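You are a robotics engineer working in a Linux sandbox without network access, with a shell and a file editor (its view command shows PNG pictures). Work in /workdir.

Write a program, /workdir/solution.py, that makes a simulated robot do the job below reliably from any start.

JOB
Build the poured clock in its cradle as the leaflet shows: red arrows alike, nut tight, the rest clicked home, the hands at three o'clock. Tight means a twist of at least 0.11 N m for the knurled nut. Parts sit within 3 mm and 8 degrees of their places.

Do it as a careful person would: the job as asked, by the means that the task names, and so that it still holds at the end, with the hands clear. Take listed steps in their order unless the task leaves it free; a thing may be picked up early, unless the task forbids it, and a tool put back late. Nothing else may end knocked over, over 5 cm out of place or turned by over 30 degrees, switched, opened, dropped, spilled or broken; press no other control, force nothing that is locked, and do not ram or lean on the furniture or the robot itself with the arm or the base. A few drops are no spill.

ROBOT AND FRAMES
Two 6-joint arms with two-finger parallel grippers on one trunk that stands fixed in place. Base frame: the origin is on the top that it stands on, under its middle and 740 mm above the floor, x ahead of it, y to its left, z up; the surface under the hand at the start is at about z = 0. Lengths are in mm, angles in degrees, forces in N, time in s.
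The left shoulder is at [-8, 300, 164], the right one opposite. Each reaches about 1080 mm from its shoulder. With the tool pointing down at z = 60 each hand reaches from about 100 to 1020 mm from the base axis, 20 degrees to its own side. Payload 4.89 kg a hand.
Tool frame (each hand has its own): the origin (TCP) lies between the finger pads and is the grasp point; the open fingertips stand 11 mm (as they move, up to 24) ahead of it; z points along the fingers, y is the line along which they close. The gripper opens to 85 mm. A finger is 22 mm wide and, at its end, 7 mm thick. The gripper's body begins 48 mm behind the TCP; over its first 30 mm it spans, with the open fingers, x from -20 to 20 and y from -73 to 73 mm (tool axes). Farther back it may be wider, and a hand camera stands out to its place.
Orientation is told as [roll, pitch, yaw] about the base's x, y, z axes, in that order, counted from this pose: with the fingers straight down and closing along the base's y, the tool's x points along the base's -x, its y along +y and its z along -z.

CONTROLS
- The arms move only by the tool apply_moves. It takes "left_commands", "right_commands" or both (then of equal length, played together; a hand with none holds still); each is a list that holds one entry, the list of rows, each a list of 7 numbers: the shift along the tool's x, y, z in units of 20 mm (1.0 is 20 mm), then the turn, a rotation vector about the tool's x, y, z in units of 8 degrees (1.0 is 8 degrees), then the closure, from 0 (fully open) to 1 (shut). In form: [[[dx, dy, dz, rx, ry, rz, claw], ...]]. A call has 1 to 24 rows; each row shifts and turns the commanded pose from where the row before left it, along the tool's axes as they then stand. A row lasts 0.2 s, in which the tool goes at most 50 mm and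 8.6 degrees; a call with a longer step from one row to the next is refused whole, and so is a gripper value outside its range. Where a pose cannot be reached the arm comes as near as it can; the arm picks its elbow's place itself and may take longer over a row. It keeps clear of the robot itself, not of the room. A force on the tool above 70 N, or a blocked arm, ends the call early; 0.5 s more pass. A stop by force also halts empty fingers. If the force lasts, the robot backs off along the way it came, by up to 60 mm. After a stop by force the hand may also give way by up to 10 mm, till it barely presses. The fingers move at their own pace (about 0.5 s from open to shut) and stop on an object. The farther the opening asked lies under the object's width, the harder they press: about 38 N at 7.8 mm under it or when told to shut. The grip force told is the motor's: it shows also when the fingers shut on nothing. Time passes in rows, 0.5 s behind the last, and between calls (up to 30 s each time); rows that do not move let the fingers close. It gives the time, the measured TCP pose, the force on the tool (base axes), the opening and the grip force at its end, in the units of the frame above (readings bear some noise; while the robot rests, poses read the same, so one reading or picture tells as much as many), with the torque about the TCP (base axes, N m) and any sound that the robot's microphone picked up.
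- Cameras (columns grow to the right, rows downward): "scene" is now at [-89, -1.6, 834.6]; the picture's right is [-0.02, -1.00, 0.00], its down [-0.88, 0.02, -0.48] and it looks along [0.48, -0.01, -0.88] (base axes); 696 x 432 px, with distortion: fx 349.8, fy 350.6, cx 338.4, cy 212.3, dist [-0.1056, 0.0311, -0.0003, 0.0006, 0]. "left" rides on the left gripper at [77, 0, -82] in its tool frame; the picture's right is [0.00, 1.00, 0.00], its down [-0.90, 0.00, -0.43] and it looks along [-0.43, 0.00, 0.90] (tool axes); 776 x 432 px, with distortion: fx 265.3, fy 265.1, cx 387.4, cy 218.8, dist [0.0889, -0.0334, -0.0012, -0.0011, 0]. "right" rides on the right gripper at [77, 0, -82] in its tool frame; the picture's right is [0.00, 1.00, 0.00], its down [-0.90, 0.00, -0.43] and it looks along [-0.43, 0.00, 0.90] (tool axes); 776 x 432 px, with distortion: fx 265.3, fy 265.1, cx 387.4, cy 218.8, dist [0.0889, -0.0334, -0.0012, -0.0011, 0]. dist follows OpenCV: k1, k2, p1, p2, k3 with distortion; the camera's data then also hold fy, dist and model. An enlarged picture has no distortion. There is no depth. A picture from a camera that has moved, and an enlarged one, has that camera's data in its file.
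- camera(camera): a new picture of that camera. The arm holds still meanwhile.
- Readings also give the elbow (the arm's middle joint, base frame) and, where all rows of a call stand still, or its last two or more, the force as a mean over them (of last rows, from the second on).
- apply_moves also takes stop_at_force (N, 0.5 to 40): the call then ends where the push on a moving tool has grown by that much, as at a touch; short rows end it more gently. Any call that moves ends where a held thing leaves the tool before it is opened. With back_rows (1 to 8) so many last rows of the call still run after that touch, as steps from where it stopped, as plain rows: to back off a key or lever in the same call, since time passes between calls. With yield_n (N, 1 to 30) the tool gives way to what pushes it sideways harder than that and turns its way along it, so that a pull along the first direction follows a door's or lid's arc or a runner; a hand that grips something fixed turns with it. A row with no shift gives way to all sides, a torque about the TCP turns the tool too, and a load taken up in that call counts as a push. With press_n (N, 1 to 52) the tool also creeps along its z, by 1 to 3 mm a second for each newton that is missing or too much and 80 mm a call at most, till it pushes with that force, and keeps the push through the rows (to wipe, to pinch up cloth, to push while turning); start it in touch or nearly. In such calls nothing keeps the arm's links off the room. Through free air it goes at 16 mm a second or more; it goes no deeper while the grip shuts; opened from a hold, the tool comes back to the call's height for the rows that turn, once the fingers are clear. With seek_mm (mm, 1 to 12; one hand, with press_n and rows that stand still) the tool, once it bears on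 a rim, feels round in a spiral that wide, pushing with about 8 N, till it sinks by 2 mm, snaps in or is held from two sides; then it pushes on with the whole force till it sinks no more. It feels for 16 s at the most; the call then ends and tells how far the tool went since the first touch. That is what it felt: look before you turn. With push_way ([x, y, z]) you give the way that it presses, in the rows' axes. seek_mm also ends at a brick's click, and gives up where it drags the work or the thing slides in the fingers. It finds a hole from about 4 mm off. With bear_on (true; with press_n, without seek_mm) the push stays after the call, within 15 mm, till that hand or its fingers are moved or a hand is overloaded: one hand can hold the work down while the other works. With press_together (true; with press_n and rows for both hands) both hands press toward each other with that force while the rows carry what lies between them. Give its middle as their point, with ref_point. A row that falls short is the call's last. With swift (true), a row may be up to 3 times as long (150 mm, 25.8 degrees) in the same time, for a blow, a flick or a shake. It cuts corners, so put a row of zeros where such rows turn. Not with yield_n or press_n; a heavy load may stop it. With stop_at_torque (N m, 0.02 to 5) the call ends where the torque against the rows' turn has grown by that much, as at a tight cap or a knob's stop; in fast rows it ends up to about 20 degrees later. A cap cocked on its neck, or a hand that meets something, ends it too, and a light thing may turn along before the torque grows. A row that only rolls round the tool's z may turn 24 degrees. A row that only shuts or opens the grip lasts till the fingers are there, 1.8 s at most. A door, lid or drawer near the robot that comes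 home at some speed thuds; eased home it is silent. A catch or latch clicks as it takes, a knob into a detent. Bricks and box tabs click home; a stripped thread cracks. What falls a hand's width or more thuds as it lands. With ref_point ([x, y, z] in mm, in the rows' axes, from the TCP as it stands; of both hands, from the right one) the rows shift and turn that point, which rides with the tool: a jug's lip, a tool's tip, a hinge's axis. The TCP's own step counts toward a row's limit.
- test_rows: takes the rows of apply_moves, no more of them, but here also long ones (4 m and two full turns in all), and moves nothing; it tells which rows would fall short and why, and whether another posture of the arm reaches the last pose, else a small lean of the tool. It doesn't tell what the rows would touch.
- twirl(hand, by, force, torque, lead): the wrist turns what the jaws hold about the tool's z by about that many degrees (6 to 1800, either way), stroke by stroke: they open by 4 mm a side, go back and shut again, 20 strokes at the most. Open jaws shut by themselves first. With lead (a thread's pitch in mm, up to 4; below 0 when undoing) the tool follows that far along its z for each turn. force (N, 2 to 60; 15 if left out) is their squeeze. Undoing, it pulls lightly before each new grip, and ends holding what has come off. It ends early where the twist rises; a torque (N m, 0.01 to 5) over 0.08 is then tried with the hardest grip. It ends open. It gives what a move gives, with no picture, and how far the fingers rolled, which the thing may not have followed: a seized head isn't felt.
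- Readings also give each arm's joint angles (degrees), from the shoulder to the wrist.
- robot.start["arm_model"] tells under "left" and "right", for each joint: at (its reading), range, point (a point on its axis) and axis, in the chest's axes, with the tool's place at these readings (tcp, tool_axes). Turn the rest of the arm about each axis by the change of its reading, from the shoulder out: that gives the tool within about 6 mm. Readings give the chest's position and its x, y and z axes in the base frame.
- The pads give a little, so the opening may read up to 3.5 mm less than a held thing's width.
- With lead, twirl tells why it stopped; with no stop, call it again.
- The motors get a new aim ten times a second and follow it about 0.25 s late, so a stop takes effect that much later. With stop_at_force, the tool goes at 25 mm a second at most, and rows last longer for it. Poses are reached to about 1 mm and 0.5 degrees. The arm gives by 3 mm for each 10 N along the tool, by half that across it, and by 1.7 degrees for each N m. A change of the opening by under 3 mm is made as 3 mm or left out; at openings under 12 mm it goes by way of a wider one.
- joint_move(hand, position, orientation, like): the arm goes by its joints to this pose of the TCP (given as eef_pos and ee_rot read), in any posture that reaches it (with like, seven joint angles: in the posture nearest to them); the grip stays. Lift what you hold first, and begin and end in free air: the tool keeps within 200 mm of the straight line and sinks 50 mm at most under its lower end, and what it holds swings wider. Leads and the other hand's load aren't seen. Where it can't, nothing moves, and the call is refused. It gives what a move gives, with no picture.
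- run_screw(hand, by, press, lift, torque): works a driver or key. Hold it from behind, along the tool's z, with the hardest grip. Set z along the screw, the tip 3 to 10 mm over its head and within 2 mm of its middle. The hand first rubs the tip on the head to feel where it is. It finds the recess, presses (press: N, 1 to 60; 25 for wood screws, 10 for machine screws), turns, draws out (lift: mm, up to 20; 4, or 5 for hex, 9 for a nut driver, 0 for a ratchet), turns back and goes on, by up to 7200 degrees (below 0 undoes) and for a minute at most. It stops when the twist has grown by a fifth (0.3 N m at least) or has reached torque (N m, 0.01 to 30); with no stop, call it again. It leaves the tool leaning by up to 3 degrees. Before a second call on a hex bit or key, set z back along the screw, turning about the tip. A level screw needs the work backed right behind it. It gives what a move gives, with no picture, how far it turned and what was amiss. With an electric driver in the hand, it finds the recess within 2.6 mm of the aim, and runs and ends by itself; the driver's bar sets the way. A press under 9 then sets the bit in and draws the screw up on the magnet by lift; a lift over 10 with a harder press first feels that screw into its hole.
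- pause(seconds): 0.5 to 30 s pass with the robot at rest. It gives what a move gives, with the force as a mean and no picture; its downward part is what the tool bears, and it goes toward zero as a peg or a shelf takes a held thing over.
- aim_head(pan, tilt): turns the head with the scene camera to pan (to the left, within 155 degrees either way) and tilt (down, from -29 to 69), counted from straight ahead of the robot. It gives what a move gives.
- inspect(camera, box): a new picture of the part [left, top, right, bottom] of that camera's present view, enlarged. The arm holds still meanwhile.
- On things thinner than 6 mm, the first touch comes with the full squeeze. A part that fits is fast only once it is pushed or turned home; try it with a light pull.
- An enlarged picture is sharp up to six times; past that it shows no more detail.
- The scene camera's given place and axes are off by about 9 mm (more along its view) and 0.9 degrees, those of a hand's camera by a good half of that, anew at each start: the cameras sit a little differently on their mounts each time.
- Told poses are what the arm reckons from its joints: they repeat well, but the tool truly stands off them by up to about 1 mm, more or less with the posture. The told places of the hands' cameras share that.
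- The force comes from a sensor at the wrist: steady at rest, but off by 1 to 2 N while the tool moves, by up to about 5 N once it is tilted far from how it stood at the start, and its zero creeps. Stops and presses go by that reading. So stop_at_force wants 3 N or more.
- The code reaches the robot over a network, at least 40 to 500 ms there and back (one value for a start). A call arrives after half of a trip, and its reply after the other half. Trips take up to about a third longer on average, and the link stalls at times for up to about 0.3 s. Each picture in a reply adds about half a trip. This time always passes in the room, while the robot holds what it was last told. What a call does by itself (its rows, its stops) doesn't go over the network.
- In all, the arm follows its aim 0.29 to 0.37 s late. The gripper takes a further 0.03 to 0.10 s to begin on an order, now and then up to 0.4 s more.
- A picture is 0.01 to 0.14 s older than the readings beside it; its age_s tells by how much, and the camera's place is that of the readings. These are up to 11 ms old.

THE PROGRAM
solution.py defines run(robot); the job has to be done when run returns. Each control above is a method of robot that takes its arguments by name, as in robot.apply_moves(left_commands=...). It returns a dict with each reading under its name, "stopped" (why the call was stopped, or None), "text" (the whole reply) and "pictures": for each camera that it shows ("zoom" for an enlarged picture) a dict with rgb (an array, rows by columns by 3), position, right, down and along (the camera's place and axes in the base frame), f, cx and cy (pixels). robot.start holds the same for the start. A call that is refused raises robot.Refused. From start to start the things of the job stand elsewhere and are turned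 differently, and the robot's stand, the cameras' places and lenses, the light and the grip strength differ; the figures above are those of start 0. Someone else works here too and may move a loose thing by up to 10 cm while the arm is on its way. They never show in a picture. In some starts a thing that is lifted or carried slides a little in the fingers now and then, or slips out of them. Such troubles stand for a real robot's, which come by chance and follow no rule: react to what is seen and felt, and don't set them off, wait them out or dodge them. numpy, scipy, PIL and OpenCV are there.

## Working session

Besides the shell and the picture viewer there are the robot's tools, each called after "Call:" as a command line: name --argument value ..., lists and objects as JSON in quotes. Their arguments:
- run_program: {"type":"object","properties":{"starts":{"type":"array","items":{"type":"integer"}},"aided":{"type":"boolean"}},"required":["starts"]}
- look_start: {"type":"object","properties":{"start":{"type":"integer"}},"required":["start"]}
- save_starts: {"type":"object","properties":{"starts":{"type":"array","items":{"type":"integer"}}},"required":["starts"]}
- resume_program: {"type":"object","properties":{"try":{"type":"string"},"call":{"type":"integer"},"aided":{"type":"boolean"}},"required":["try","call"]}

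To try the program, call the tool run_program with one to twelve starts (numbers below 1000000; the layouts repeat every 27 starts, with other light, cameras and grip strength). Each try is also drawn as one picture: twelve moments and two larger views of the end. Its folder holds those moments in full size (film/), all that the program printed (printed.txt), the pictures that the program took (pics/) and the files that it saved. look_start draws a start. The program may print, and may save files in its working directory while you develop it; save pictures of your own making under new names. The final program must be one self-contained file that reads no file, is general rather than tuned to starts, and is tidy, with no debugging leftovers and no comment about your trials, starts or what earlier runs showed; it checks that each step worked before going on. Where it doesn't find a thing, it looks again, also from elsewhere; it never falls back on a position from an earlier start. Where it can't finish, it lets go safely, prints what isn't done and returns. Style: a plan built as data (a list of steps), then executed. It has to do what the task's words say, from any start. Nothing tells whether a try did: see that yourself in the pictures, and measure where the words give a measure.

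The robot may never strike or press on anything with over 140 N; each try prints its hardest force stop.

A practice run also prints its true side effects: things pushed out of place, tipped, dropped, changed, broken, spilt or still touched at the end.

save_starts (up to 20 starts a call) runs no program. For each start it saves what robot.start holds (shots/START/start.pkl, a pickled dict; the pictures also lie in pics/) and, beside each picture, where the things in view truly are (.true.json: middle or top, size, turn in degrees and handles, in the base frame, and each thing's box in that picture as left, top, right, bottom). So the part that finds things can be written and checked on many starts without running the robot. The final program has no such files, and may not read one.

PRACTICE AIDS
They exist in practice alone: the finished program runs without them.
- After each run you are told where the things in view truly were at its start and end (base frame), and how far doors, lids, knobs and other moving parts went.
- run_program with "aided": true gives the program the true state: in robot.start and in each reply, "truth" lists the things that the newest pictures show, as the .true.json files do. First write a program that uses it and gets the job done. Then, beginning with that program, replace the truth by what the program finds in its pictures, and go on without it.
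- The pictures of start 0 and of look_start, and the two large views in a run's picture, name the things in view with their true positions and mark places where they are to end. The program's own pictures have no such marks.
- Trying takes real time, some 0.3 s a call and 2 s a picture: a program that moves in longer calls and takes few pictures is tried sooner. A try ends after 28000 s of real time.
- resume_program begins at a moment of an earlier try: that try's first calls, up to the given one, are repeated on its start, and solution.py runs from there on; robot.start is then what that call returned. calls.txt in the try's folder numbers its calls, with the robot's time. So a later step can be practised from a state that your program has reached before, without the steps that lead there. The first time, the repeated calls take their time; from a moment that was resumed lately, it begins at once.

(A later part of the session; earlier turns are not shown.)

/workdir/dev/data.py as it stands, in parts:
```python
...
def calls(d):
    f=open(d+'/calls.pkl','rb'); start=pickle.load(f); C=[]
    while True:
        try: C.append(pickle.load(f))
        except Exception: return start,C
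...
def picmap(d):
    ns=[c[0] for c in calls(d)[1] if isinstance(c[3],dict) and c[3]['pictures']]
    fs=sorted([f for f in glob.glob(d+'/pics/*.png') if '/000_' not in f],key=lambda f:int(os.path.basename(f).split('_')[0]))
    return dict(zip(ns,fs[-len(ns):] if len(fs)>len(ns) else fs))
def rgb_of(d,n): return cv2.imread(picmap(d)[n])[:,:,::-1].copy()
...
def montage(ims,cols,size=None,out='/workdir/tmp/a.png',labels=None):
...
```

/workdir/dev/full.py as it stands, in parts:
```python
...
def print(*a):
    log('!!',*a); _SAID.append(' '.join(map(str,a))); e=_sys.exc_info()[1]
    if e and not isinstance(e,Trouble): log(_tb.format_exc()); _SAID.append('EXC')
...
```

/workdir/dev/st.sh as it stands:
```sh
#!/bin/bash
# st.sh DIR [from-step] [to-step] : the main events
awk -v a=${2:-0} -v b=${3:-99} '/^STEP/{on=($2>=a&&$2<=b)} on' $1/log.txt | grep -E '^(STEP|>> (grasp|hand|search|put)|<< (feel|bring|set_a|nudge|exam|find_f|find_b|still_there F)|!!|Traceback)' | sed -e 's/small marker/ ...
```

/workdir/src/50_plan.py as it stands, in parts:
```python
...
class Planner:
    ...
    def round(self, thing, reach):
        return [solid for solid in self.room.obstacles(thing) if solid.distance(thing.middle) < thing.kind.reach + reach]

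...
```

Call:
run_program --starts '[156,157,158,159,160,161,162,163,164,165,166,167]'

```text
start 156: the program ran to its end; ended at 3231 s after 1405 calls; force stops 0; side effects: none; picture: runs/053_start156/film.png
truly, at the start (base frame, mm): clock movement middle [51.0, 136.0, 28.0], turned 85.0 degrees; poured clock face middle [327.0, 351.0, 65.0], turned -14.0 degrees; dial washer middle [370.0, -215.0, 14.0], turned -94.0 degrees; knurled nut middle [82.0, -183.0, 4.0], turned -155.0 degrees; large hour marker middle [357.0, 5.0, 17.0], turned 176.0 degrees; large hour marker middle [424.0, 2.0, 8.0], turned 16.0 degrees; large hour marker middle [197.0, 225.0, 8.0], turned -167.0 degrees; large hour marker middle [252.0, 83.0, 17.0], turned -126.0 degrees; small hour marker middle [355.0, 178.0, 7.0], turned 166.0 degrees; small hour marker middle [488.0, -193.0, 7.0], turned 129.0 degrees; small hour marker middle [490.0, -257.0, 7.0], turned -118.0 degrees; small hour marker middle [184.0, 11.0, 7.0], turned -82.0 degrees; small hour marker middle [325.0, 115.0, 16.0], turned 59.0 degrees; small hour marker middle [260.0, -329.0, 11.0], turned -21.0 degrees; small hour marker middle [173.0, -330.0, 7.0], turned -31.0 degrees; short hour hand middle [358.0, -135.0, 15.0], turned -83.0 degrees
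truly, at the end (base frame, mm): poured clock face middle [311.0, 60.0, 64.0], turned -89.0 degrees; dial washer middle [311.0, 60.0, 70.0], turned -95.0 degrees; knurled nut middle [311.0, 60.0, 76.0], turned 162.0 degrees; large hour marker middle [391.0, 61.0, 70.0], turned -180.0 degrees; large hour marker middle [312.0, -20.0, 70.0], turned 22.0 degrees; large hour marker middle [310.0, 140.0, 70.0], turned -172.0 degrees; large hour marker middle [231.0, 59.0, 70.0], turned -128.0 degrees; small hour marker middle [380.0, 101.0, 70.0], turned 110.0 degrees; small hour marker middle [241.0, 99.0, 70.0], turned 63.0 degrees; small hour marker middle [270.0, 128.0, 70.0], turned 101.0 degrees; small hour marker middle [352.0, -9.0, 70.0], turned -95.0 degrees; small hour marker middle [272.0, -10.0, 70.0], turned -70.0 degrees; small hour marker middle [350.0, 130.0, 70.0], turned 68.0 degrees; small hour marker middle [381.0, 21.0, 70.0], turned -121.0 degrees; small hour marker middle [242.0, 19.0, 70.0], turned -102.0 degrees; short hour hand middle [311.0, 44.0, 85.0], turned -88.0 degrees
2  DONE
real 4954 s

start 157: the program ran to its end; ended at 2232 s after 1138 calls; force stops 0; side effects: none; picture: runs/053_start157/film.png
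truly, at the start (base frame, mm): clock movement middle [187.0, 288.0, 28.0], turned 135.0 degrees; poured clock face middle [396.0, 519.0, 65.0], turned -41.0 degrees; dial washer middle [410.0, -65.0, 14.0], turned -90.0 degrees; knurled nut middle [55.0, 84.0, 4.0], turned 112.0 degrees; large hour marker middle [200.0, 190.0, 8.0], turned 48.0 degrees; large hour marker middle [107.0, 109.0, 8.0], turned -86.0 degrees; large hour marker middle [437.0, -134.0, 8.0], turned 103.0 degrees; large hour marker middle [404.0, 98.0, 8.0], turned -142.0 degrees; small hour marker middle [267.0, -163.0, 11.0], turned -22.0 degrees; small hour marker middle [207.0, 94.0, 7.0], turned 21.0 degrees; small hour marker middle [250.0, 177.0, 7.0], turned 19.0 degrees; small hour marker middle [495.0, 260.0, 7.0], turned 107.0 degrees; small hour marker middle [366.0, -145.0, 7.0], turned -41.0 degrees; small hour marker middle [303.0, 185.0, 16.0], turned 119.0 degrees; small hour marker middle [286.0, 115.0, 7.0], turned 165.0 degrees; small hour marker middle [239.0, 128.0, 7.0], turned -157.0 degrees
truly, at the end (base frame, mm): poured clock face middle [361.0, 211.0, 64.0], turned -94.0 degrees; dial washer middle [361.0, 211.0, 70.0], turned -94.0 degrees; knurled nut middle [361.0, 211.0, 76.0], turned -113.0 degrees; large hour marker middle [441.0, 205.0, 70.0], turned 52.0 degrees; large hour marker middle [281.0, 216.0, 70.0], turned -89.0 degrees; large hour marker middle [366.0, 290.0, 70.0], turned 109.0 degrees; large hour marker middle [356.0, 131.0, 70.0], turned -73.0 degrees; small hour marker middle [396.0, 139.0, 70.0], turned -81.0 degrees; small hour marker middle [433.0, 246.0, 70.0], turned 91.0 degrees; small hour marker middle [295.0, 255.0, 70.0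], turned 74.0 degrees; small hour marker middle [289.0, 175.0, 70.0], turned 110.0 degrees; small hour marker middle [427.0, 166.0, 70.0], turned -91.0 degrees; small hour marker middle [326.0, 282.0, 70.0], turned 71.0 degrees; small hour marker middle [316.0, 144.0, 70.0], turned -109.0 degrees; small hour marker middle [406.0, 277.0, 70.0], turned 94.0 degrees; short hour hand middle [360.0, 195.0, 85.0], turned -94.0 degrees
1  DONE
real 3613 s

start 158: the program ran to its end; ended at 2720 s after 1212 calls; force stops 0; side effects: none; picture: runs/053_start158/film.png
truly, at the start (base frame, mm): clock movement middle [177.0, 191.0, 28.0], turned 147.0 degrees; poured clock face middle [382.0, 358.0, 65.0], turned -63.0 degrees; dial washer middle [366.0, -201.0, 10.0], turned -95.0 degrees; knurled nut middle [308.0, -357.0, 4.0], turned 96.0 degrees; large hour marker middle [374.0, 139.0, 17.0], turned 9.0 degrees; large hour marker middle [183.0, -18.0, 8.0], turned -32.0 degrees; large hour marker middle [270.0, 207.0, 8.0], turned 114.0 degrees; large hour marker middle [155.0, 84.0, 8.0], turned 169.0 degrees; small hour marker middle [8.0, -122.0, 7.0], turned -40.0 degrees; small hour marker middle [255.0, -413.0, 7.0], turned 57.0 degrees; small hour marker middle [364.0, 48.0, 16.0], turned 96.0 degrees; small hour marker middle [466.0, 85.0, 7.0], turned 63.0 degrees; small hour marker middle [456.0, -51.0, 7.0], turned -135.0 degrees; small hour marker middle [439.0, -191.0, 10.0], turned 94.0 degrees; short hour hand middle [362.0, -136.0, 15.0], turned -91.0 degrees; long minute hand middle [410.0, -140.0, 15.0], turned 180.0 degrees
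truly, at the end (base frame, mm): poured clock face middle [311.0, 59.0, 64.0], turned -91.0 degrees; dial washer middle [311.0, 60.0, 70.0], turned -21.0 degrees; knurled nut middle [311.0, 60.0, 76.0], turned 99.0 degrees; large hour marker middle [231.0, 61.0, 70.0], turned -58.0 degrees; large hour marker middle [313.0, 139.0, 70.0], turned -46.0 degrees; large hour marker middle [391.0, 58.0, 70.0], turned 118.0 degrees; large hour marker middle [310.0, -20.0, 70.0], turned 175.0 degrees; small hour marker middle [381.0, 98.0, 70.0], turned 89.0 degrees; small hour marker middle [350.0, -11.0, 70.0], turned -71.0 degrees; small hour marker middle [243.0, 101.0, 70.0], turned -71.0 degrees; small hour marker middle [273.0, 130.0, 70.0], turned 70.0 degrees; small hour marker middle [353.0, 128.0, 70.0], turned 82.0 degrees; small hour marker middle [270.0, -9.0, 70.0], turned -100.0 degrees; small hour marker middle [241.0, 21.0, 70.0], turned -100.0 degrees; small hour marker middle [380.0, 18.0, 70.0], turned -79.0 degrees; short hour hand middle [310.0, 44.0, 85.0], turned -92.0 degrees
1  DONE
real 4356 s

start 159: the program ran to its end; ended at 2361 s after 1122 calls; force stops 0; side effects: none; picture: runs/053_start159/film.png
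truly, at the start (base frame, mm): clock movement middle [150.0, 249.0, 28.0], turned 171.0 degrees; poured clock face middle [399.0, 266.0, 65.0], turned -50.0 degrees; dial washer middle [431.0, -213.0, 11.0], turned -89.0 degrees; knurled nut middle [164.0, -252.0, 4.0], turned -154.0 degrees; large hour marker middle [381.0, 121.0, 17.0], turned -121.0 degrees; large hour marker middle [204.0, -199.0, 8.0], turned -72.0 degrees; large hour marker middle [259.0, -27.0, 8.0], turned -117.0 degrees; large hour marker middle [331.0, 14.0, 17.0], turned -123.0 degrees; small hour marker middle [192.0, 98.0, 7.0], turned 101.0 degrees; small hour marker middle [294.0, 184.0, 7.0], turned -97.0 degrees; small hour marker middle [307.0, -283.0, 11.0], turned -69.0 degrees; small hour marker middle [419.0, 92.0, 16.0], turned 52.0 degrees; small hour marker middle [308.0, 83.0, 16.0], turned -143.0 degrees; small hour marker middle [472.0, -277.0, 7.0], turned 129.0 degrees; small hour marker middle [211.0, 66.0, 7.0], turned -3.0 degrees; small hour marker middle [190.0, -270.0, 7.0], turned -20.0 degrees
truly, at the end (base frame, mm): poured clock face middle [360.0, 60.0, 64.0], turned -90.0 degrees; dial washer middle [360.0, 60.0, 70.0], turned -96.0 degrees; knurled nut middle [360.0, 60.0, 76.0], turned -157.0 degrees; large hour marker middle [361.0, -20.0, 70.0], turned -54.0 degrees; large hour marker middle [360.0, 140.0, 70.0], turned -64.0 degrees; large hour marker middle [440.0, 61.0, 70.0], turned -144.0 degrees; large hour marker middle [280.0, 60.0, 70.0], turned -178.0 degrees; small hour marker middle [429.0, 101.0, 70.0], turned 80.0 degrees; small hour marker middle [291.0, 20.0, 70.0], turned 77.0 degrees; small hour marker middle [401.0, -8.0,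 70.0], turned -83.0 degrees; small hour marker middle [291.0, 100.0, 70.0], turned 101.0 degrees; small hour marker middle [321.0, -9.0, 70.0], turned 12.0 degrees; small hour marker middle [430.0, 21.0, 70.0], turned -94.0 degrees; small hour marker middle [320.0, 129.0, 70.0], turned 93.0 degrees; small hour marker middle [400.0, 130.0, 70.0], turned -79.0 degrees; short hour hand middle [360.0, 44.0, 85.0], turned -89.0 degrees
1  DONE
real 3944 s

start 160: the program ran to its end; ended at 2248 s after 1095 calls; force stops 0; side effects: none; picture: runs/053_start160/film.png
truly, at the start (base frame, mm): clock movement middle [320.0, 224.0, 28.0], turned 89.0 degrees; poured clock face middle [315.0, 336.0, 65.0], turned -24.0 degrees; dial washer middle [370.0, -212.0, 14.0], turned -81.0 degrees; knurled nut middle [362.0, -350.0, 4.0], turned 69.0 degrees; large hour marker middle [113.0, -87.0, 8.0], turned -73.0 degrees; large hour marker middle [237.0, -393.0, 8.0], turned 154.0 degrees; large hour marker middle [108.0, -17.0, 8.0], turned 42.0 degrees; large hour marker middle [411.0, -40.0, 8.0], turned 155.0 degrees; small hour marker middle [480.0, 39.0, 7.0], turned 159.0 degrees; small hour marker middle [127.0, -181.0, 7.0], turned 119.0 degrees; small hour marker middle [431.0, -214.0, 11.0], turned -144.0 degrees; small hour marker middle [207.0, 180.0, 7.0], turned 87.0 degrees; small hour marker middle [424.0, -287.0, 7.0], turned -88.0 degrees; small hour marker middle [256.0, 26.0, 16.0], turned 154.0 degrees; small hour marker middle [252.0, -267.0, 11.0], turned -58.0 degrees; small hour marker middle [109.0, 64.0, 7.0], turned 92.0 degrees
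truly, at the end (base frame, mm): clock movement middle [310.0, 61.0, 72.0], turned -90.0 degrees; poured clock face middle [310.0, 61.0, 64.0], turned -88.0 degrees; dial washer middle [310.0, 61.0, 70.0], turned -81.0 degrees; knurled nut middle [310.0, 61.0, 76.0], turned 78.0 degrees; large hour marker middle [390.0, 63.0, 70.0], turned -78.0 degrees; large hour marker middle [313.0, -19.0, 70.0], turned 130.0 degrees; large hour marker middle [308.0, 141.0, 70.0], turned -135.0 degrees; large hour marker middle [230.0, 58.0, 70.0], turned 171.0 degrees; small hour marker middle [240.0, 98.0, 70.0], turned 170.0 degrees; small hour marker middle [272.0, -10.0, 70.0], turned -90.0 degrees; small hour marker middle [352.0, -7.0, 70.0], turned -91.0 degrees; small hour marker middle [348.0, 131.0, 70.0], turned 85.0 degrees; small hour marker middle [381.0, 23.0, 70.0], turned -86.0 degrees; small hour marker middle [242.0, 18.0, 70.0], turned -111.0 degrees; small hour marker middle [268.0, 129.0, 70.0], turned 70.0 degrees; small hour marker middle [378.0, 103.0, 70.0], turned 89.0 degrees
1  DONE
real 3631 s

start 161: the program ran to its end; ended at 3442 s after 1873 calls; force stops 0; side effects: none; picture: runs/053_start161/film.png
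truly, at the start (base frame, mm): clock movement middle [365.0, 306.0, 28.0], turned -9.0 degrees; poured clock face middle [380.0, 410.0, 65.0], turned -36.0 degrees; dial washer middle [407.0, -171.0, 13.0], turned -93.0 degrees; knurled nut middle [413.0, -259.0, 4.0], turned -164.0 degrees; large hour marker middle [281.0, 222.0, 8.0], turned -155.0 degrees; large hour marker middle [153.0, -235.0, 8.0], turned -165.0 degrees; large hour marker middle [238.0, 87.0, 8.0], turned -119.0 degrees; large hour marker middle [339.0, 158.0, 17.0], turned 145.0 degrees; small hour marker middle [177.0, 139.0, 7.0], turned 155.0 degrees; small hour marker middle [403.0, 151.0, 16.0], turned 41.0 degrees; small hour marker middle [558.0, -166.0, 7.0], turned -179.0 degrees; small hour marker middle [400.0, -220.0, 7.0], turned 38.0 degrees; small hour marker middle [366.0, -255.0, 7.0], turned -175.0 degrees; small hour marker middle [451.0, -158.0, 11.0], turned 16.0 degrees; small hour marker middle [249.0, -339.0, 7.0], turned 85.0 degrees; small hour marker middle [526.0, 135.0, 7.0], turned 38.0 degrees
truly, at the end (base frame, mm): clock movement middle [360.0, 109.0, 72.0], turned 180.0 degrees; poured clock face middle [360.0, 109.0, 64.0], turned -91.0 degrees; dial washer middle [360.0, 109.0, 70.0], turned 164.0 degrees; knurled nut middle [360.0, 109.0, 76.0], turned -175.0 degrees; large hour marker middle [440.0, 108.0, 70.0], turned -125.0 degrees; large hour marker middle [359.0, 29.0, 70.0], turned -170.0 degrees; large hour marker middle [361.0, 189.0, 70.0], turned -127.0 degrees; large hour marker middle [280.0, 110.0, 70.0], turned 52.0 degrees; small hour marker middle [430.0, 148.0, 70.0], turned 101.0 degrees; small hour marker middle [290.0, 70.0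, 70.0], turned -78.0 degrees; small hour marker middle [291.0, 150.0, 70.0], turned 61.0 degrees; small hour marker middle [319.0, 40.0, 70.0], turned -100.0 degrees; small hour marker middle [429.0, 68.0, 70.0], turned -79.0 degrees; small hour marker middle [399.0, 39.0, 70.0], turned -88.0 degrees; small hour marker middle [321.0, 179.0, 70.0], turned -67.0 degrees; small hour marker middle [401.0, 178.0, 70.0], turned 85.0 degrees
3  a part slipped out of the fingers
CAP
real 5100 s

start 162: the program ran to its end; ended at 2332 s after 1089 calls; force stops 0; side effects: none; picture: runs/053_start162/film.png
truly, at the start (base frame, mm): clock movement middle [157.0, 144.0, 28.0], turned -74.0 degrees; poured clock face middle [344.0, 283.0, 65.0], turned -11.0 degrees; dial washer middle [360.0, -265.0, 14.0], turned -90.0 degrees; knurled nut middle [352.0, -312.0, 4.0], turned -61.0 degrees; large hour marker middle [408.0, -332.0, 8.0], turned -133.0 degrees; large hour marker middle [106.0, 6.0, 8.0], turned 92.0 degrees; large hour marker middle [109.0, -186.0, 8.0], turned -10.0 degrees; large hour marker middle [306.0, -119.0, 8.0], turned 106.0 degrees; small hour marker middle [52.0, -119.0, 7.0], turned -35.0 degrees; small hour marker middle [297.0, -48.0, 16.0], turned -110.0 degrees; small hour marker middle [158.0, -154.0, 7.0], turned -91.0 degrees; small hour marker middle [191.0, -95.0, 7.0], turned 127.0 degrees; small hour marker middle [362.0, -397.0, 7.0], turned 146.0 degrees; small hour marker middle [461.0, -187.0, 7.0], turned -142.0 degrees; small hour marker middle [457.0, -31.0, 7.0], turned 172.0 degrees; small hour marker middle [306.0, -367.0, 7.0], turned 0.0 degrees
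truly, at the end (base frame, mm): poured clock face middle [311.0, 10.0, 64.0], turned -90.0 degrees; dial washer middle [311.0, 10.0, 70.0], turned -91.0 degrees; knurled nut middle [311.0, 10.0, 76.0], turned -44.0 degrees; large hour marker middle [312.0, 90.0, 70.0], turned -130.0 degrees; large hour marker middle [311.0, -70.0, 70.0], turned 138.0 degrees; large hour marker middle [391.0, 9.0, 70.0], turned -10.0 degrees; large hour marker middle [231.0, 10.0, 70.0], turned 16.0 degrees; small hour marker middle [351.0, -60.0, 70.0], turned -81.0 degrees; small hour marker middle [352.0, 79.0, 70.0], turned -63.0 degrees; small hour marker middle [242.0, 50.0, 70.0], turned -44.0 degrees; small hour marker middle [271.0, -59.0, 70.0], turned -99.0 degrees; small hour marker middle [242.0, -30.0, 70.0], turned -100.0 degrees; small hour marker middle [272.0, 79.0, 70.0], turned 80.0 degrees; small hour marker middle [381.0, 49.0, 70.0], turned -92.0 degrees; small hour marker middle [380.0, -31.0, 70.0], turned -102.0 degrees; short hour hand middle [311.0, -6.0, 85.0], turned -90.0 degrees
2  DONE
real 3913 s

start 163: the program ran to its end; ended at 2978 s after 1253 calls; force stops 0; side effects: none; picture: runs/053_start163/film.png
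truly, at the start (base frame, mm): clock movement middle [214.0, 264.0, 28.0], turned 114.0 degrees; poured clock face middle [425.0, 372.0, 65.0], turned -40.0 degrees; dial washer middle [410.0, -165.0, 14.0], turned -90.0 degrees; knurled nut middle [188.0, -199.0, 4.0], turned 172.0 degrees; large hour marker middle [168.0, 73.0, 8.0], turned 171.0 degrees; large hour marker middle [513.0, -130.0, 8.0], turned 60.0 degrees; large hour marker middle [429.0, -342.0, 8.0], turned 143.0 degrees; large hour marker middle [241.0, -161.0, 9.0], turned -90.0 degrees; small hour marker middle [218.0, 137.0, 7.0], turned 2.0 degrees; small hour marker middle [501.0, 22.0, 7.0], turned -179.0 degrees; small hour marker middle [139.0, -191.0, 7.0], turned -60.0 degrees; small hour marker middle [330.0, 3.0, 7.0], turned 150.0 degrees; small hour marker middle [438.0, -230.0, 7.0], turned 38.0 degrees; small hour marker middle [327.0, -199.0, 6.0], turned 47.0 degrees; small hour marker middle [409.0, 127.0, 16.0], turned 93.0 degrees; small hour marker middle [362.0, 168.0, 16.0], turned -138.0 degrees
truly, at the end (base frame, mm): clock movement middle [360.0, 111.0, 72.0], turned -90.0 degrees; poured clock face middle [360.0, 110.0, 64.0], turned -90.0 degrees; dial washer middle [360.0, 110.0, 70.0], turned -91.0 degrees; knurled nut middle [360.0, 111.0, 76.0], turned 167.0 degrees; large hour marker middle [360.0, 30.0, 70.0], turned 171.0 degrees; large hour marker middle [440.0, 110.0, 70.0], turned 67.0 degrees; large hour marker middle [359.0, 190.0, 70.0], turned 146.0 degrees; large hour marker middle [280.0, 110.0, 70.0], turned 138.0 degrees; small hour marker middle [429.0, 150.0, 70.0], turned 88.0 degrees; small hour marker middle [399.0, 179.0, 70.0],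 turned 80.0 degrees; small hour marker middle [319.0, 179.0, 70.0], turned 80.0 degrees; small hour marker middle [320.0, 41.0, 70.0], turned 80.0 degrees; small hour marker middle [400.0, 41.0, 70.0], turned -89.0 degrees; small hour marker middle [429.0, 70.0, 70.0], turned -169.0 degrees; small hour marker middle [290.0, 150.0, 70.0], turned 163.0 degrees; small hour marker middle [290.0, 70.0, 70.0], turned 100.0 degrees
10  GAVE UP at 22
real 4420 s

start 164: the program ran to its end; ended at 2632 s after 1158 calls; force stops 0; side effects: none; picture: runs/053_start164/film.png
truly, at the start (base frame, mm): clock movement middle [249.0, 197.0, 28.0], turned -91.0 degrees; poured clock face middle [316.0, 359.0, 65.0], turned -62.0 degrees; dial washer middle [408.0, -221.0, 13.0], turned -86.0 degrees; knurled nut middle [123.0, -130.0, 4.0], turned -92.0 degrees; large hour marker middle [483.0, -3.0, 8.0], turned 167.0 degrees; large hour marker middle [147.0, -193.0, 8.0], turned -165.0 degrees; large hour marker middle [90.0, -77.0, 8.0], turned 69.0 degrees; large hour marker middle [258.0, -370.0, 8.0], turned -163.0 degrees; small hour marker middle [408.0, 97.0, 16.0], turned -2.0 degrees; small hour marker middle [161.0, 46.0, 7.0], turned 57.0 degrees; small hour marker middle [404.0, -29.0, 15.0], turned -161.0 degrees; small hour marker middle [302.0, 44.0, 16.0], turned 164.0 degrees; small hour marker middle [218.0, -317.0, 7.0], turned -113.0 degrees; small hour marker middle [155.0, -16.0, 7.0], turned 59.0 degrees; small hour marker middle [468.0, 178.0, 7.0], turned -157.0 degrees; short hour hand middle [417.0, -137.0, 15.0], turned -89.0 degrees
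truly, at the end (base frame, mm): poured clock face middle [361.0, 60.0, 64.0], turned -90.0 degrees; dial washer middle [361.0, 60.0, 70.0], turned -9.0 degrees; knurled nut middle [361.0, 60.0, 76.0], turned -90.0 degrees; large hour marker middle [281.0, 60.0, 70.0], turned 166.0 degrees; large hour marker middle [361.0, -20.0, 70.0], turned -161.0 degrees; large hour marker middle [361.0, 140.0, 70.0], turned -46.0 degrees; large hour marker middle [441.0, 60.0, 70.0], turned -167.0 degrees; small hour marker middle [321.0, 129.0, 70.0], turned 79.0 degrees; small hour marker middle [401.0, -9.0, 70.0], turned -79.0 degrees; small hour marker middle [430.0, 100.0, 70.0], turned 90.0 degrees; small hour marker middle [321.0, -10.0, 70.0], turned -79.0 degrees; small hour marker middle [291.0, 100.0, 70.0], turned 77.0 degrees; small hour marker middle [292.0, 20.0, 70.0], turned 109.0 degrees; small hour marker middle [430.0, 20.0, 70.0], turned -101.0 degrees; small hour marker middle [401.0, 129.0, 70.0], turned 80.0 degrees; short hour hand middle [361.0, 44.0, 85.0], turned -89.0 degrees
2  DONE
real 4092 s

start 165: the program ran to its end; ended at 2416 s after 1050 calls; force stops 0; side effects: none; picture: runs/053_start165/film.png
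truly, at the start (base frame, mm): clock movement middle [129.0, -44.0, 28.0], turned 164.0 degrees; poured clock face middle [384.0, 320.0, 65.0], turned -68.0 degrees; dial washer middle [360.0, -212.0, 14.0], turned -86.0 degrees; knurled nut middle [316.0, -298.0, 4.0], turned 13.0 degrees; large hour marker middle [391.0, 174.0, 8.0], turned -101.0 degrees; large hour marker middle [447.0, 9.0, 8.0], turned 122.0 degrees; large hour marker middle [248.0, 226.0, 8.0], turned 138.0 degrees; large hour marker middle [173.0, 159.0, 8.0], turned 120.0 degrees; small hour marker middle [10.0, -208.0, 7.0], turned -20.0 degrees; small hour marker middle [12.0, -84.0, 7.0], turned 148.0 degrees; small hour marker middle [418.0, -340.0, 7.0], turned 82.0 degrees; small hour marker middle [526.0, -203.0, 7.0], turned -87.0 degrees; small hour marker middle [390.0, 211.0, 7.0], turned 40.0 degrees; short hour hand middle [365.0, -134.0, 15.0], turned -86.0 degrees; long minute hand middle [402.0, -163.0, 15.0], turned 178.0 degrees; centre cap middle [493.0, -193.0, 5.0], turned -18.0 degrees
truly, at the end (base frame, mm): poured clock face middle [310.0, 61.0, 64.0], turned -90.0 degrees; dial washer middle [310.0, 61.0, 70.0], turned -88.0 degrees; knurled nut middle [310.0, 60.0, 76.0], turned 9.0 degrees; large hour marker middle [310.0, 141.0, 70.0], turned -126.0 degrees; large hour marker middle [390.0, 60.0, 70.0], turned 125.0 degrees; large hour marker middle [230.0, 61.0, 70.0], turned 142.0 degrees; large hour marker middle [309.0, -19.0, 70.0], turned 132.0 degrees; small hour marker middle [240.0, 21.0, 70.0], turned -109.0 degrees; small hour marker middle [379.0, 100.0, 70.0], turned 80.0 degrees; small hour marker middle [241.0, 101.0, 70.0], turned -69.0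 degrees; small hour marker middle [269.0, -8.0, 70.0], turned -90.0 degrees; small hour marker middle [270.0, 130.0, 70.0], turned 71.0 degrees; small hour marker middle [349.0, -9.0, 70.0], turned -99.0 degrees; small hour marker middle [379.0, 20.0, 70.0], turned -99.0 degrees; small hour marker middle [350.0, 130.0, 70.0], turned 88.0 degrees; short hour hand middle [309.0, 44.0, 85.0], turned -92.0 degrees
1  DONE
real 3771 s

start 166: the program ran to its end; ended at 1191 s after 673 calls; force stops 0; side effects: none; picture: runs/053_start166/film.png
truly, at the start (base frame, mm): clock movement middle [82.0, 80.0, 28.0], turned 33.0 degrees; poured clock face middle [345.0, 291.0, 65.0], turned -64.0 degrees; dial washer middle [408.0, -221.0, 12.0], turned -93.0 degrees; knurled nut middle [461.0, -285.0, 4.0], turned 50.0 degrees; large hour marker middle [344.0, 124.0, 17.0], turned -63.0 degrees; large hour marker middle [216.0, -267.0, 8.0], turned -130.0 degrees; large hour marker middle [291.0, -279.0, 12.0], turned 176.0 degrees; large hour marker middle [565.0, -225.0, 8.0], turned 6.0 degrees; small hour marker middle [510.0, -5.0, 7.0], turned 102.0 degrees; small hour marker middle [294.0, 192.0, 7.0], turned -38.0 degrees; small hour marker middle [252.0, -34.0, 7.0], turned -24.0 degrees; small hour marker middle [338.0, 197.0, 7.0], turned -132.0 degrees; small hour marker middle [386.0, -56.0, 7.0], turned 93.0 degrees; small hour marker middle [475.0, -23.0, 7.0], turned 129.0 degrees; small hour marker middle [476.0, -44.0, 7.0], turned 109.0 degrees; short hour hand middle [410.0, -130.0, 15.0], turned -90.0 degrees
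truly, at the end (base frame, mm): clock movement middle [361.0, 59.0, 72.0], turned 90.0 degrees; poured clock face middle [249.0, 167.0, 39.0], turned -87.0 degrees; dial washer middle [408.0, -221.0, 12.0], turned -93.0 degrees; knurled nut middle [461.0, -285.0, 4.0], turned 50.0 degrees; large hour marker middle [176.0, 125.0, 7.0], turned 3.0 degrees; large hour marker middle [216.0, -267.0, 8.0], turned -130.0 degrees; large hour marker middle [291.0, -279.0, 12.0], turned 176.0 degrees; large hour marker middle [565.0, -225.0, 8.0], turned 6.0 degrees; small hour marker middle [510.0, -5.0, 7.0], turned 102.0 degrees; small hour marker middle [252.0, -34.0, 7.0], turned -24.0 degrees; small hour marker middle [201.0, -83.0, 7.0], turned -89.0 degrees; small hour marker middle [475.0, -23.0, 7.0], turned 129.0 degrees; small hour marker middle [476.0, -44.0, 7.0], turned 109.0 degrees; short hour hand middle [410.0, -130.0, 15.0], turned -90.0 degrees; long minute hand middle [454.0, -161.0, 14.0], turned 177.0 degrees
9  GAVE UP at 3
real 1873 s

start 167: the program ran to its end; ended at 1902 s after 926 calls; force stops 0; side effects: none; picture: runs/053_start167/film.png
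truly, at the start (base frame, mm): clock movement middle [208.0, 44.0, 28.0], turned -91.0 degrees; poured clock face middle [321.0, 261.0, 65.0], turned -60.0 degrees; dial washer middle [422.0, -320.0, 12.0], turned -102.0 degrees; knurled nut middle [365.0, -475.0, 4.0], turned 54.0 degrees; large hour marker middle [142.0, 37.0, 8.0], turned -27.0 degrees; large hour marker middle [475.0, -121.0, 8.0], turned 6.0 degrees; large hour marker middle [369.0, 7.0, 17.0], turned 139.0 degrees; large hour marker middle [368.0, -96.0, 17.0], turned 159.0 degrees; small hour marker middle [420.0, 121.0, 7.0], turned -114.0 degrees; small hour marker middle [360.0, -169.0, 7.0], turned -168.0 degrees; small hour marker middle [180.0, -157.0, 7.0], turned -164.0 degrees; small hour marker middle [504.0, -41.0, 7.0], turned 162.0 degrees; small hour marker middle [509.0, -162.0, 7.0], turned 116.0 degrees; small hour marker middle [126.0, -198.0, 7.0], turned 30.0 degrees; small hour marker middle [143.0, -244.0, 7.0], turned 77.0 degrees; small hour marker middle [276.0, 139.0, 7.0], turned -60.0 degrees
truly, at the end (base frame, mm): clock movement middle [361.0, -40.0, 72.0], turned 0.0 degrees; poured clock face middle [361.0, -40.0, 64.0], turned -94.0 degrees; dial washer middle [361.0, -40.0, 70.0], turned -38.0 degrees; knurled nut middle [361.0, -40.0, 76.0], turned 45.0 degrees; large hour marker middle [356.0, -120.0, 70.0], turned -2.0 degrees; large hour marker middle [366.0, 40.0, 70.0], turned 5.0 degrees; large hour marker middle [441.0, -45.0, 70.0], turned 42.0 degrees; large hour marker middle [178.0, -80.0, 9.0], turned -150.0 degrees; small hour marker middle [420.0, 121.0, 7.0], turned -114.0 degrees; small hour marker middle [360.0, -169.0, 7.0], turned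 -168.0 degrees; small hour marker middle [180.0, -157.0, 7.0], turned -164.0 degrees; small hour marker middle [504.0, -41.0, 7.0], turned 162.0 degrees; small hour marker middle [509.0, -162.0, 7.0], turned 116.0 degrees; small hour marker middle [126.0, -198.0, 7.0], turned 30.0 degrees; small hour marker middle [143.0, -244.0, 7.0], turned 77.0 degrees; small hour marker middle [276.0, 139.0, 7.0], turned -60.0 degrees
1  the fingers did not get hold of the large mar
CAP
real 3964 s
```

```bash
cd /workdir; echo 161; dev/st.sh runs/053_start161 21 24 | head -24; echo 163; dev/st.sh runs/053_start163 21 24 | head -40
```

```text
161
STEP 21 1054 click the hour hand on, pointing at three real3705 cpu330
ex hour hand [414.1 -97.5 15.1] t3 b-87 fit0.79 42s
>> grasp right hour hand [414.1 -97.5 15.1] t3 b-87 fit0.79 w16.0 gap25 skew0.0 lean0 held[-0.1 0.0 25.5] at[413.3 -81.5
<< find_blade 0.25 1s
<< bring_over [360.7 109.3 82.0] 8s
<< find_blade 1.0 1s
STEP 22 1088 click the minute hand on, pointing at twelve real3801 cpu342
ex minute hand [459.5 -89.7 14.5] t2 b-90 fit0.78 39s
>> grasp right minute hand [459.5 -89.7 14.5] t2 b-90 fit0.78 w16.0 gap25 skew0.0 lean0 held[-1.1 0.0 25.5] at[459.7 -64
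<< find_blade -0.5 1s
<< bring_over [360.7 109.3 89.0] 9s
<< find_blade 0.0 1s
STEP 23 1122 click the cap on real3897 cpu353
ex None 12s
>> search cap
ex other kit's cap [405.6 -405.7 6.5] t0 b-4 fit0.83 22s
ex other kit's cap [309.8 -405.8 6.4] t0 b1 fit0.85 9s
ex other kit's cap [357.7 -405.6 6.6] t0 b1 fit0.82 10s
ex other kit's cap [453.6 -405.8 6.4] t0 b1 fit0.83 10s
ex cap [65.6 20.6 5.3] t0 b1 fit0.82 15s
<< set_aside False 7s
<< nudge False 64s
>> search cap
ex cap [65.6 20.6 5.4] t0 b-3 fit0.91 14s
163
STEP 21 1114 click the hour hand on, pointing at three real4004 cpu356
ex hour hand [408.8 -79.5 15.2] t1 b-90 fit0.78 39s
>> grasp right hour hand [408.8 -79.5 15.2] t1 b-90 fit0.78 w16.0 gap25 skew0.0 lean0 held[-0.0 -0.0 25.5] at[408.9 -63.
<< find_blade -0.5 1s
<< bring_over [360.1 109.4 82.0] 8s
<< feel_top 0.6 7s
<< find_blade 0.5 1s
STEP 22 1156 click the minute hand on, pointing at twelve real4122 cpu367
ex minute hand [459.3 -91.7 15.2] t1 b-88 fit0.83 33s
>> grasp right minute hand [459.3 -91.7 15.2] t1 b-88 fit0.83 w16.0 gap25 skew0.0 lean0 held[0.0 -0.0 25.5] at[458.5 -65
<< find_blade -1.5 1s
<< bring_over [360.1 109.4 89.0] 12s
<< find_blade -9.25 1s
!! the minute hand does not point at 12
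<< find_blade -9.5 1s
!! the minute hand does not point at 12
<< find_blade -9.5 1s
!! the minute hand does not point at 12
<< find_blade -9.0 1s
!! the minute hand does not point at 12
<< find_blade -9.25 1s
!! the minute hand does not point at 12
<< find_blade -10.0 1s
!! the minute hand does not point at 12
<< find_blade -9.25 1s
!! the minute hand does not point at 12
<< find_blade -9.25 1s
!! the minute hand does not point at 12
```

```bash
cd /workdir && echo 166; awk '/^STEP 3/{on=1} on' runs/053_start166/log.txt | grep -v test_ | head -34 | cut -c1-260; echo 167; dev/st.sh runs/053_start167 10 24 | head -30
```

```text
166
STEP 3 274 lay the face on it, red arrows alike real1257 cpu156
>> find_face 
276 apply t=545.8  L9 p[390.2 290.4 238.6] r[0.0 0.0 0.2] F[-0.9 0.8 -0.2] g24.5/0 
277 inspe t= {'camera': 'left'} 
<< find_face [344.7 290.6 69.1] 25.8 5s
279 apply t=553.2  L24 p[-14.6 852.6 550.1] r[0.0 0.1 0.1] F[-0.6 0.6 -0.4] g24.5/0 
280 apply t=554.6  L3 p[-124.0 817.3 551.0] r[0.1 -0.2 0.2] F[-0.6 0.4 0.0] g24.5/0 
282 apply t=560.8  L24 p[391.8 503.7 274.0] r[-0.2 0.3 -39.0] F[-0.7 0.5 0.1] g60.4/0 
283 apply t=563.8  L7 p[321.4 401.8 145.3] r[-0.2 -0.1 -78.1] F[-0.3 0.4 -0.2] g60.4/0 
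284 apply t=565.2  L3 p[321.4 401.9 146.4] r[-0.2 -0.1 -78.1] F[-0.7 0.5 -0.1] g60.4/0 
286 apply t=571.4  R24 p[438.0 -410.1 339.6] r[0.0 0.5 25.2] F[0.5 -0.6 0.7] g60.4/0 
287 apply t=575.6  R17 p[371.4 177.4 145.1] r[0.5 -0.1 101.4] F[0.9 0.5 0.3] g60.4/0 
288 apply t=577.8  R3 p[368.6 178.4 145.9] r[0.0 0.0 101.9] F[0.5 -0.4 -0.2] g60.4/0 
290 inspe t= {'camera': 'left'} 
291 inspe t= {'camera': 'right'} 
292 apply t=580.0  L2 p[320.8 402.2 101.2] r[-0.2 -0.1 -78.1] F[-0.5 0.6 0.3] g60.4/0 R2 p[368.7 178.4 100.5] r[0.0 0.1 101.9] F[0.6 -0.3 0.5] g60.4/0 
293 apply t=582.2 {'stop_at_force': 6} L7 p[321.2 402.1 76.3] r[-0.2 -0.1 -78.1] F[-0.8 0.4 0.4] g60.4/0 R7 p[368.5 178.8 75.8] r[0.0 0.0 101.9] F[0.3 -0.2 0.6] g60.4/0 
294 apply t=584.0  L5 p[323.4 393.4 76.6] r[-0.2 0.6 -78.0] F[-3.0 14.1 -0.0] g60.4/1 R5 p[366.7 187.1 76.3] r[0.0 0.6 102.0] F[3.6 -13.2 1.6] g60.9/1 
295 apply t=585.6  L4 p[323.8 393.3 76.3] r[-0.2 0.8 -78.1] F[-5.1 18.5 1.0] g60.9/1 R4 p[367.0 187.1 76.3] r[0.1 0.7 101.9] F[3.2 -17.3 2.7] g60.9/1 
296 apply t=587.1  L4 p[323.6 393.5 89.9] r[-0.2 0.9 -78.1] F[-4.3 18.8 -1.5] g60.9/0 R4 p[366.7 187.0 88.0] r[0.0 0.9 102.0] F[4.6 -18.4 -0.8] g60.9/1 
297 apply t=591.7  L19 p[380.3 157.8 125.6] r[-0.1 -0.2 -101.6] F[-0.9 0.2 -0.3] g60.4/0 R19 p[339.2 -38.5 126.3] r[0.0 0.0 78.3] F[0.4 0.3 0.3] g60.0/0 
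298 apply t=592.7  L1 p[380.3 157.9 125.6] r[-0.1 -0.2 -101.6] F[-0.9 0.4 -0.4] g60.4/0 R1 p[339.2 -38.5 126.3] r[0.0 0.0 78.3] F[0.4 0.7 0.3] g60.0/0 
299 apply t=597.1  L18 p[324.3 389.0 89.7] r[0.0 -0.3 -78.1] F[-0.4 -0.1 -0.2] g60.4/0 R18 p[365.0 192.8 89.4] r[0.0 0.2 102.0] F[0.7 -0.3 0.2] g60.0/0 
300 apply t=598.9 {'stop_at_force': 6} L5 p[324.5 388.9 77.4] r[0.0 -0.2 -78.2] F[-0.9 0.3 -0.6] g60.4/0 R5 p[366.1 193.4 81.5] r[0.1 0.2 101.9] F[0.8 0.5 3.1] g60.4/0 stopped in row 5 (right hand): the force on the tool changed by as much as was asked; the co
301 apply t=601.2  L7 p[321.1 404.7 77.2] r[0.0 -0.2 -78.2] F[-0.5 -0.1 -0.3] g60.4/0 R7 p[367.7 179.4 84.4] r[0.4 -0.2 101.5] F[-2.8 8.3 8.8] g61.5/3 
302 apply t=602.9  L5 p[321.0 404.4 157.3] r[-0.2 0.0 -78.2] F[-1.0 0.1 -0.4] g60.4/0 R5 p[368.9 176.8 159.5] r[0.0 0.2 101.9] F[0.4 0.0 0.2] g60.0/0 
!! lay the face on it, red arrows alike: the face did not arrive over the shaft
304 apply t=608.7  L24 p[20.2 857.6 550.3] r[0.2 -0.5 0.0] F[-0.3 0.6 0.0] g60.4/0 
305 apply t=610.4  L4 p[-127.1 817.8 549.8] r[0.2 -0.4 0.0] F[-0.2 -0.1 -0.1] g60.4/0 
307 apply t=616.2  R24 p[371.3 -731.6 465.2] r[0.1 -0.2 0.1] F[0.8 0.4 0.1] g60.0/0 
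308 apply t=620.6  R14 p[-124.3 -819.5 550.2] r[-0.1 0.0 0.1] F[1.0 -0.1 0.1] g60.0/0 
>> find_face 
310 apply t=626.6  L24 p[419.9 430.1 313.2] r[0.4 -0.2 0.0] F[-0.7 0.8 -0.1] g60.4/0 
311 apply t=628.5  L6 p[389.6 289.8 239.4] r[0.2 -0.2 0.0] F[-0.6 0.0 -0.4] g60.4/0 
167
STEP 10 653 click lg 4 of 4 home real2764 cpu509
ex lg [179.2 -77.2 8.3] t0 b-5 fit0.85 38s
>> grasp right lg [179.2 -77.2 8.3] t0 b-5 fit0.85 w18.0 gap27 skew0.0 lean0 held[0.0 -0.0 26.6] at[179.2 -77.2 33.6]
!! the fingers did not get hold of the lg
ex None 92s
ex lg [221.9 -130.0 8.0] t179 b-164 fit0.83 19s
>> grasp right lg [221.9 -130.0 8.0] t179 b-164 fit0.83 w18.0 gap27 skew0.0 lean24 held[3.4 0.0 18.2] at[218.8 -127.0 27
>> put_down right
<< set_aside True 54s
>> search lg
ex cap [225.7 -414.7 5.5] t0 b3 fit0.91 17s
ex other kit's cap [310.1 -554.0 6.5] t0 b-0 fit0.86 12s
ex other kit's cap [358.1 -553.8 6.5] t1 b-0 fit0.83 14s
ex other kit's cap [406.3 -553.9 6.6] t0 b1 fit0.82 13s
ex other kit's cap [453.9 -553.8 6.6] t1 b0 fit0.82 12s
ex lg [177.2 -80.3 9.0] t90 b119 fit0.89 41s
Traceback (most recent call last):
```

```bash
cd /workdir && cat src/58_face.py; cat > tmp/d1.py <<'EOF'
from off import *
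d='/workdir/runs/053_start166'
for c in calls(d)[1]:
    if c[0] in (296,297): print(c[3]['text'][:1500] if c[0]==297 else '', np.array(c[2]['left_commands'][0])[:,:6].round(2).tolist())
pm=picmap(d); ns=[n for n in pm if n>=290][:4]; print(ns)
montage([rgb_of(d,n) for n in ns],2,size=(776,432))
EOF
dev/py ../tmp/d1.py
```

```text
# ---------------------------------------------------------------- carrying the face

class FaceCarry:
    """One trip of the face to the shaft, squeezed by its rim between the sides of both hands' open fingers."""

    GAP, LIFT, SQUEEZE = 60.0, 50.0, 14.0
    RADIUS = np.sqrt(FACE_RADIUS ** 2 - (GAP / 2) ** 2)

    def __init__(self, rig, room, goal):
        self.rig, self.planner, self.face, self.goal = rig, Planner(rig, copy(room)), room.face, goal
        self.planner.room.face = None
        self.swing, self.lean, self.side, self.radius, self.zero = 0.0, 0.0, 90.0, self.RADIUS + 8, None

    def hands(self, share, lift, aside=0 * UP):
        """Both hands' poses a share of the way along, their cameras looking inwards."""
        side = self.side + self.swing * (share - 0.5)
        centre = self.face.p + (self.goal.p - self.face.p) * share + aside + (lift - FACE_THICKNESS) * UP
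        return {h: holding(vec(-PAD / 2, 0, tip_ahead(self.GAP) - 3), centre + SIDE[h] * self.radius * heading(side),
                           tool_axes(side + 180 * (h == "left"), -self.lean)) for h in HANDS}

    def on_the_way(self, share):
        """As hands, with the face low enough to pass under a shoulder, and near the shaft high enough to pass over that."""
        return self.hands(share, np.interp((1 - share) * apart(self.face.p, self.goal.p), (145, 190), (self.LIFT, 14)))

    def paths(self, shares):
        poses = [self.on_the_way(share) for share in shares]
        return {h: [pose[h] for pose in poses] for h in HANDS}

    @property
    def shares(self):
        return np.linspace(0, 1, int(max(apart(self.face.p, self.goal.p) / 14, abs(self.swing) / 3.5, 1)) + 2)

    def trip(self):
        """Both hands' paths from the face's place to the shaft, as close together as they may come."""
        self.radius = self.RADIUS - 10
        ends, way = (self.hands(0, 0), self.hands(1, 0)), self.paths(self.shares)
        self.radius = self.RADIUS + 8
        return {h: [ends[0][h], *way[h], ends[1][h]] for h in HANDS}

    def has_room(self):
        """Whether both hands can come down at either end of the trip, and the arms stay apart on it."""
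        arms, trip = self.rig.arms, self.trip()
        return (all(arms[h].can_take(pose) for h in HANDS for pose in trip[h])
                and all(self.rig.keeps_off(trip[h], self.rig.tall, 4) for h in HANDS)
                and all(self.planner.allows(h, self.hands(share, 0)[h], self.GAP, rise=70) for share, h in product((0, 1), HANDS))
                and all(gap_between(*arms["left"].balls(left), *arms["right"].balls(right)) > 40
                        for left, right in zip(trip["left"], trip["right"])))

    def approach(self):
        """Brings the hands to opposite sides of the face, from where they can turn it as far as may be on the trip."""
        rig, wanted = self.rig, np.clip(wrap(self.goal.yaw - self.face.yaw), -90, 90)
        sides = sorted(range(20, 161, 10), key=lambda side: abs(side - 90))
        for self.swing, self.lean, self.side in product(wanted * vec(1, 0.6, 0.3, 0), (0, 9), sides):
            with suppress(Trouble):
                if self.has_room():
                    for hand in HANDS:
                        rig.park(hand)
                    for hand in HANDS:
                        rig.set_gap(hand, self.GAP)
                        rig.travel(hand, self.hands(0, 70)[hand])
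                    if rig.can_follow(self.trip()):
                        return
        raise Trouble("the hands cannot reach round the face")

    def squeeze(self, share):
        """The smaller of the forces with which the hands press on the rim."""
        inward = heading(self.side + self.swing * (share - 0.5))
        return min(SIDE[h] * (self.rig.force(h) - self.zero[h]) @ inward for h in HANDS)

    def take(self):
        """Closes the hands on the rim in one brisk stroke, as the face may lie on the very brink of its drying block."""
        rig = self.rig
        seen, rings = face_from_rings([rig.look(hand, self.face.p, 1.2) for hand in HANDS], self.face)
        if rings < 6 or apart(seen.p, self.face.p) > 3:
            raise Trouble("the face is no longer where it was")
        rig.move_both(self.hands(0, 25), 25)
        if rig.move_both(self.hands(0, 0), 5, rest=2, stop_at_force=6):
            raise Trouble("the fingers met something beside the face")
        self.zero = {h: rig.force(h) for h in HANDS}
        for self.radius in self.RADIUS - np.arange(5, 10):
            rig.move_both(self.hands(0, 0), 7, rest=3)
            if self.squeeze(0) > self.SQUEEZE:
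                return
        raise Trouble("the hands get no hold on the face")

    def lower(self, share, aside=0 * UP):
        """Lets the face down till it bears on something, where the hands give way by themselves."""
        self.rig.move_both(self.hands(share, -3, aside), 4, stop_at_force=6)

    def threads(self, aside):
        """Lets the face down over the tip of the shaft without easing the squeeze; tells whether the tip found the hole."""
        borne = []
        for lift in (self.LIFT - 4, 41, 37, 33):
            self.rig.move_both(self.hands(1, lift, aside), 2, rest=2)
            borne.append(sum(self.rig.force(h)[2] for h in HANDS))
            if borne[-1] - borne[0] > 7:
                self.rig.move_both(self.hands(1, self.LIFT - 4, aside), 4)
                return False
        return True

    def carry(self):
        rig = self.rig
        rig.move_both(self.on_the_way(0), 8, rest=2)
        if self.squeeze(0) < self.SQUEEZE / 2:
            raise Trouble("the face did not come along")
        stopped = rig.play(self.paths(self.shares[1:]), rest=2)
        if stopped or self.squeeze(1) < self.SQUEEZE / 3:
            raise Trouble("the face did not arrive over the shaft")
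        for aside in [0 * UP, *circle(3, 6)]:
            if self.threads(aside):
                return self.lower(1, aside)
        raise Trouble("the face does not go over the shaft")

    def take_back(self):
        """Returns the face from wherever it has got to on its way."""
        middle = (self.rig.aim["left"].p + self.rig.aim["right"].p) / 2
        share = min(self.shares, key=lambda share: apart(self.face.p + (self.goal.p - self.face.p) * share, middle))
        self.rig.move_both(self.on_the_way(share), 8)
        self.rig.play(self.paths(self.shares[self.shares <= share][::-1]))
        self.lower(0)

    def let_go(self):
        rig = self.rig
        rig.play({h: [Pose(rig.aim[h].to_base(vec(out, 0, 0)), rig.aim[h].R) for out in (1, 2, 3, 5, 8, 12, 16)] for h in HANDS})
        rig.move_both({h: rig.aim[h].shifted(80 * UP) for h in HANDS}, 30, rest=2)
        rig.aim = {h: rig.pose(h) for h in HANDS}

    def run(self):
        self.approach()
        try:
            self.take()
            try:
                self.carry()
            except Trouble:
                self.take_back()
                raise
        finally:
            self.let_go()


 [[-0.0, -0.0, -0.35, 0.0, 0.0, 0.0], [-0.0, -0.0, -0.35, 0.0, 0.0, 0.0], [0.0, 0.0, 0.0, 0.0, 0.0, 0.0], [0.0, 0.0, 0.0, 0.0, 0.0, 0.0]]
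time_s: 591.7
left_eef_pos: [380.3, 157.8, 125.6]
left_ee_rot: [-0.1, -0.2, -101.6]
left_force: [-0.8, 0.5, -0.5]
left_mean force: [-0.86, 0.2, -0.32]
left_wrist_torque: [-0.08, -0.12, 0.01]
left_finger_gap: 60.4
left_finger_force: 0.0
left_joint angles: [20.3, -4.4, 0.0, 128.5, 124.0, 89.8, -81.3]
left_elbow: [26.9, 425.0, 588.0]
right_eef_pos: [339.2, -38.5, 126.3]
right_ee_rot: [0.0, 0.0, 78.3]
right_force: [0.4, 0.6, 0.3]
right_mean force: [0.44, 0.3, 0.27]
right_wrist_torque: [-0.07, 0.05, -0.01]
right_finger_gap: 60.0
right_finger_force: 0.1
right_joint angles: [37.4, 3.9, 0.0, 120.2, 124.1, 90.0, -41.0]
right_elbow: [78.0, -397.1, 588.1]
left joints allow a turn about the tool's z of: [90.0, -250.0]
right joints allow a turn about the tool's z of: [210.0, -130.0]
chest position: [-0.1, 0.1, 163.9]
chest axes: [[1.0, 0.0, 0.0], [0.0, 1.0, 0.0], [0.0, 0.0, 1.0]]
head pan, tilt: [-0.1, 64.0] [[-0.67, 0.03, 0.0, -0.0, -0.0, 0.17], [-0.68, 0.04, 0.0, 0.0, 0.0, 0.17], [-0.68, 0.06, 0.0, 0.0, 0.0, 0.17], [-0.68, 0.07, -0.53, 0.0, 0.0, 0.17], [-0.68, 0.09, -0.54, 0.0, 0.0, 0.17], [-0.68, 0.11, -0.54, 0.0, 0.0, 0.17], [-0.68, 0.12, -0.18, 0.0, 0.0, 0.17], [-0.68, 0.14, 0.0, 0.0, 0.0, 0.17], [-0.68, 0.16, 0.0, 0.0, 0.0, 0.17], [-0.68, 0.17, 0.0, 0.0, 0.0, 0.17], [-0.68, 0.19, 0.0, 0.0, 0.0, 0.17], [-0.68, 0.21, 0.0, 0.0, 0.0, 0.17], [-0.67, 0.22, 0.0, 0.0, 0.0, 0.17], [-0.67, 0.24, 0.0, 0.0, 0.0, 0.17], [-0.67, 0.26, 0.0, 0.0, 0.0, 0.17], [-0.66, 0.27, 0.0, 0.0, 0.0, 0.17], [-0.66, 0.29, 0.0, 0.0, 0.0, 0.17], [0.0, 0.0, 0.0, 0.0, 0.0, 0.0], [0.0, 0.0, 0.0, 0.0, 0.0, 0.0]]
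[290, 291, 312, 315]
```

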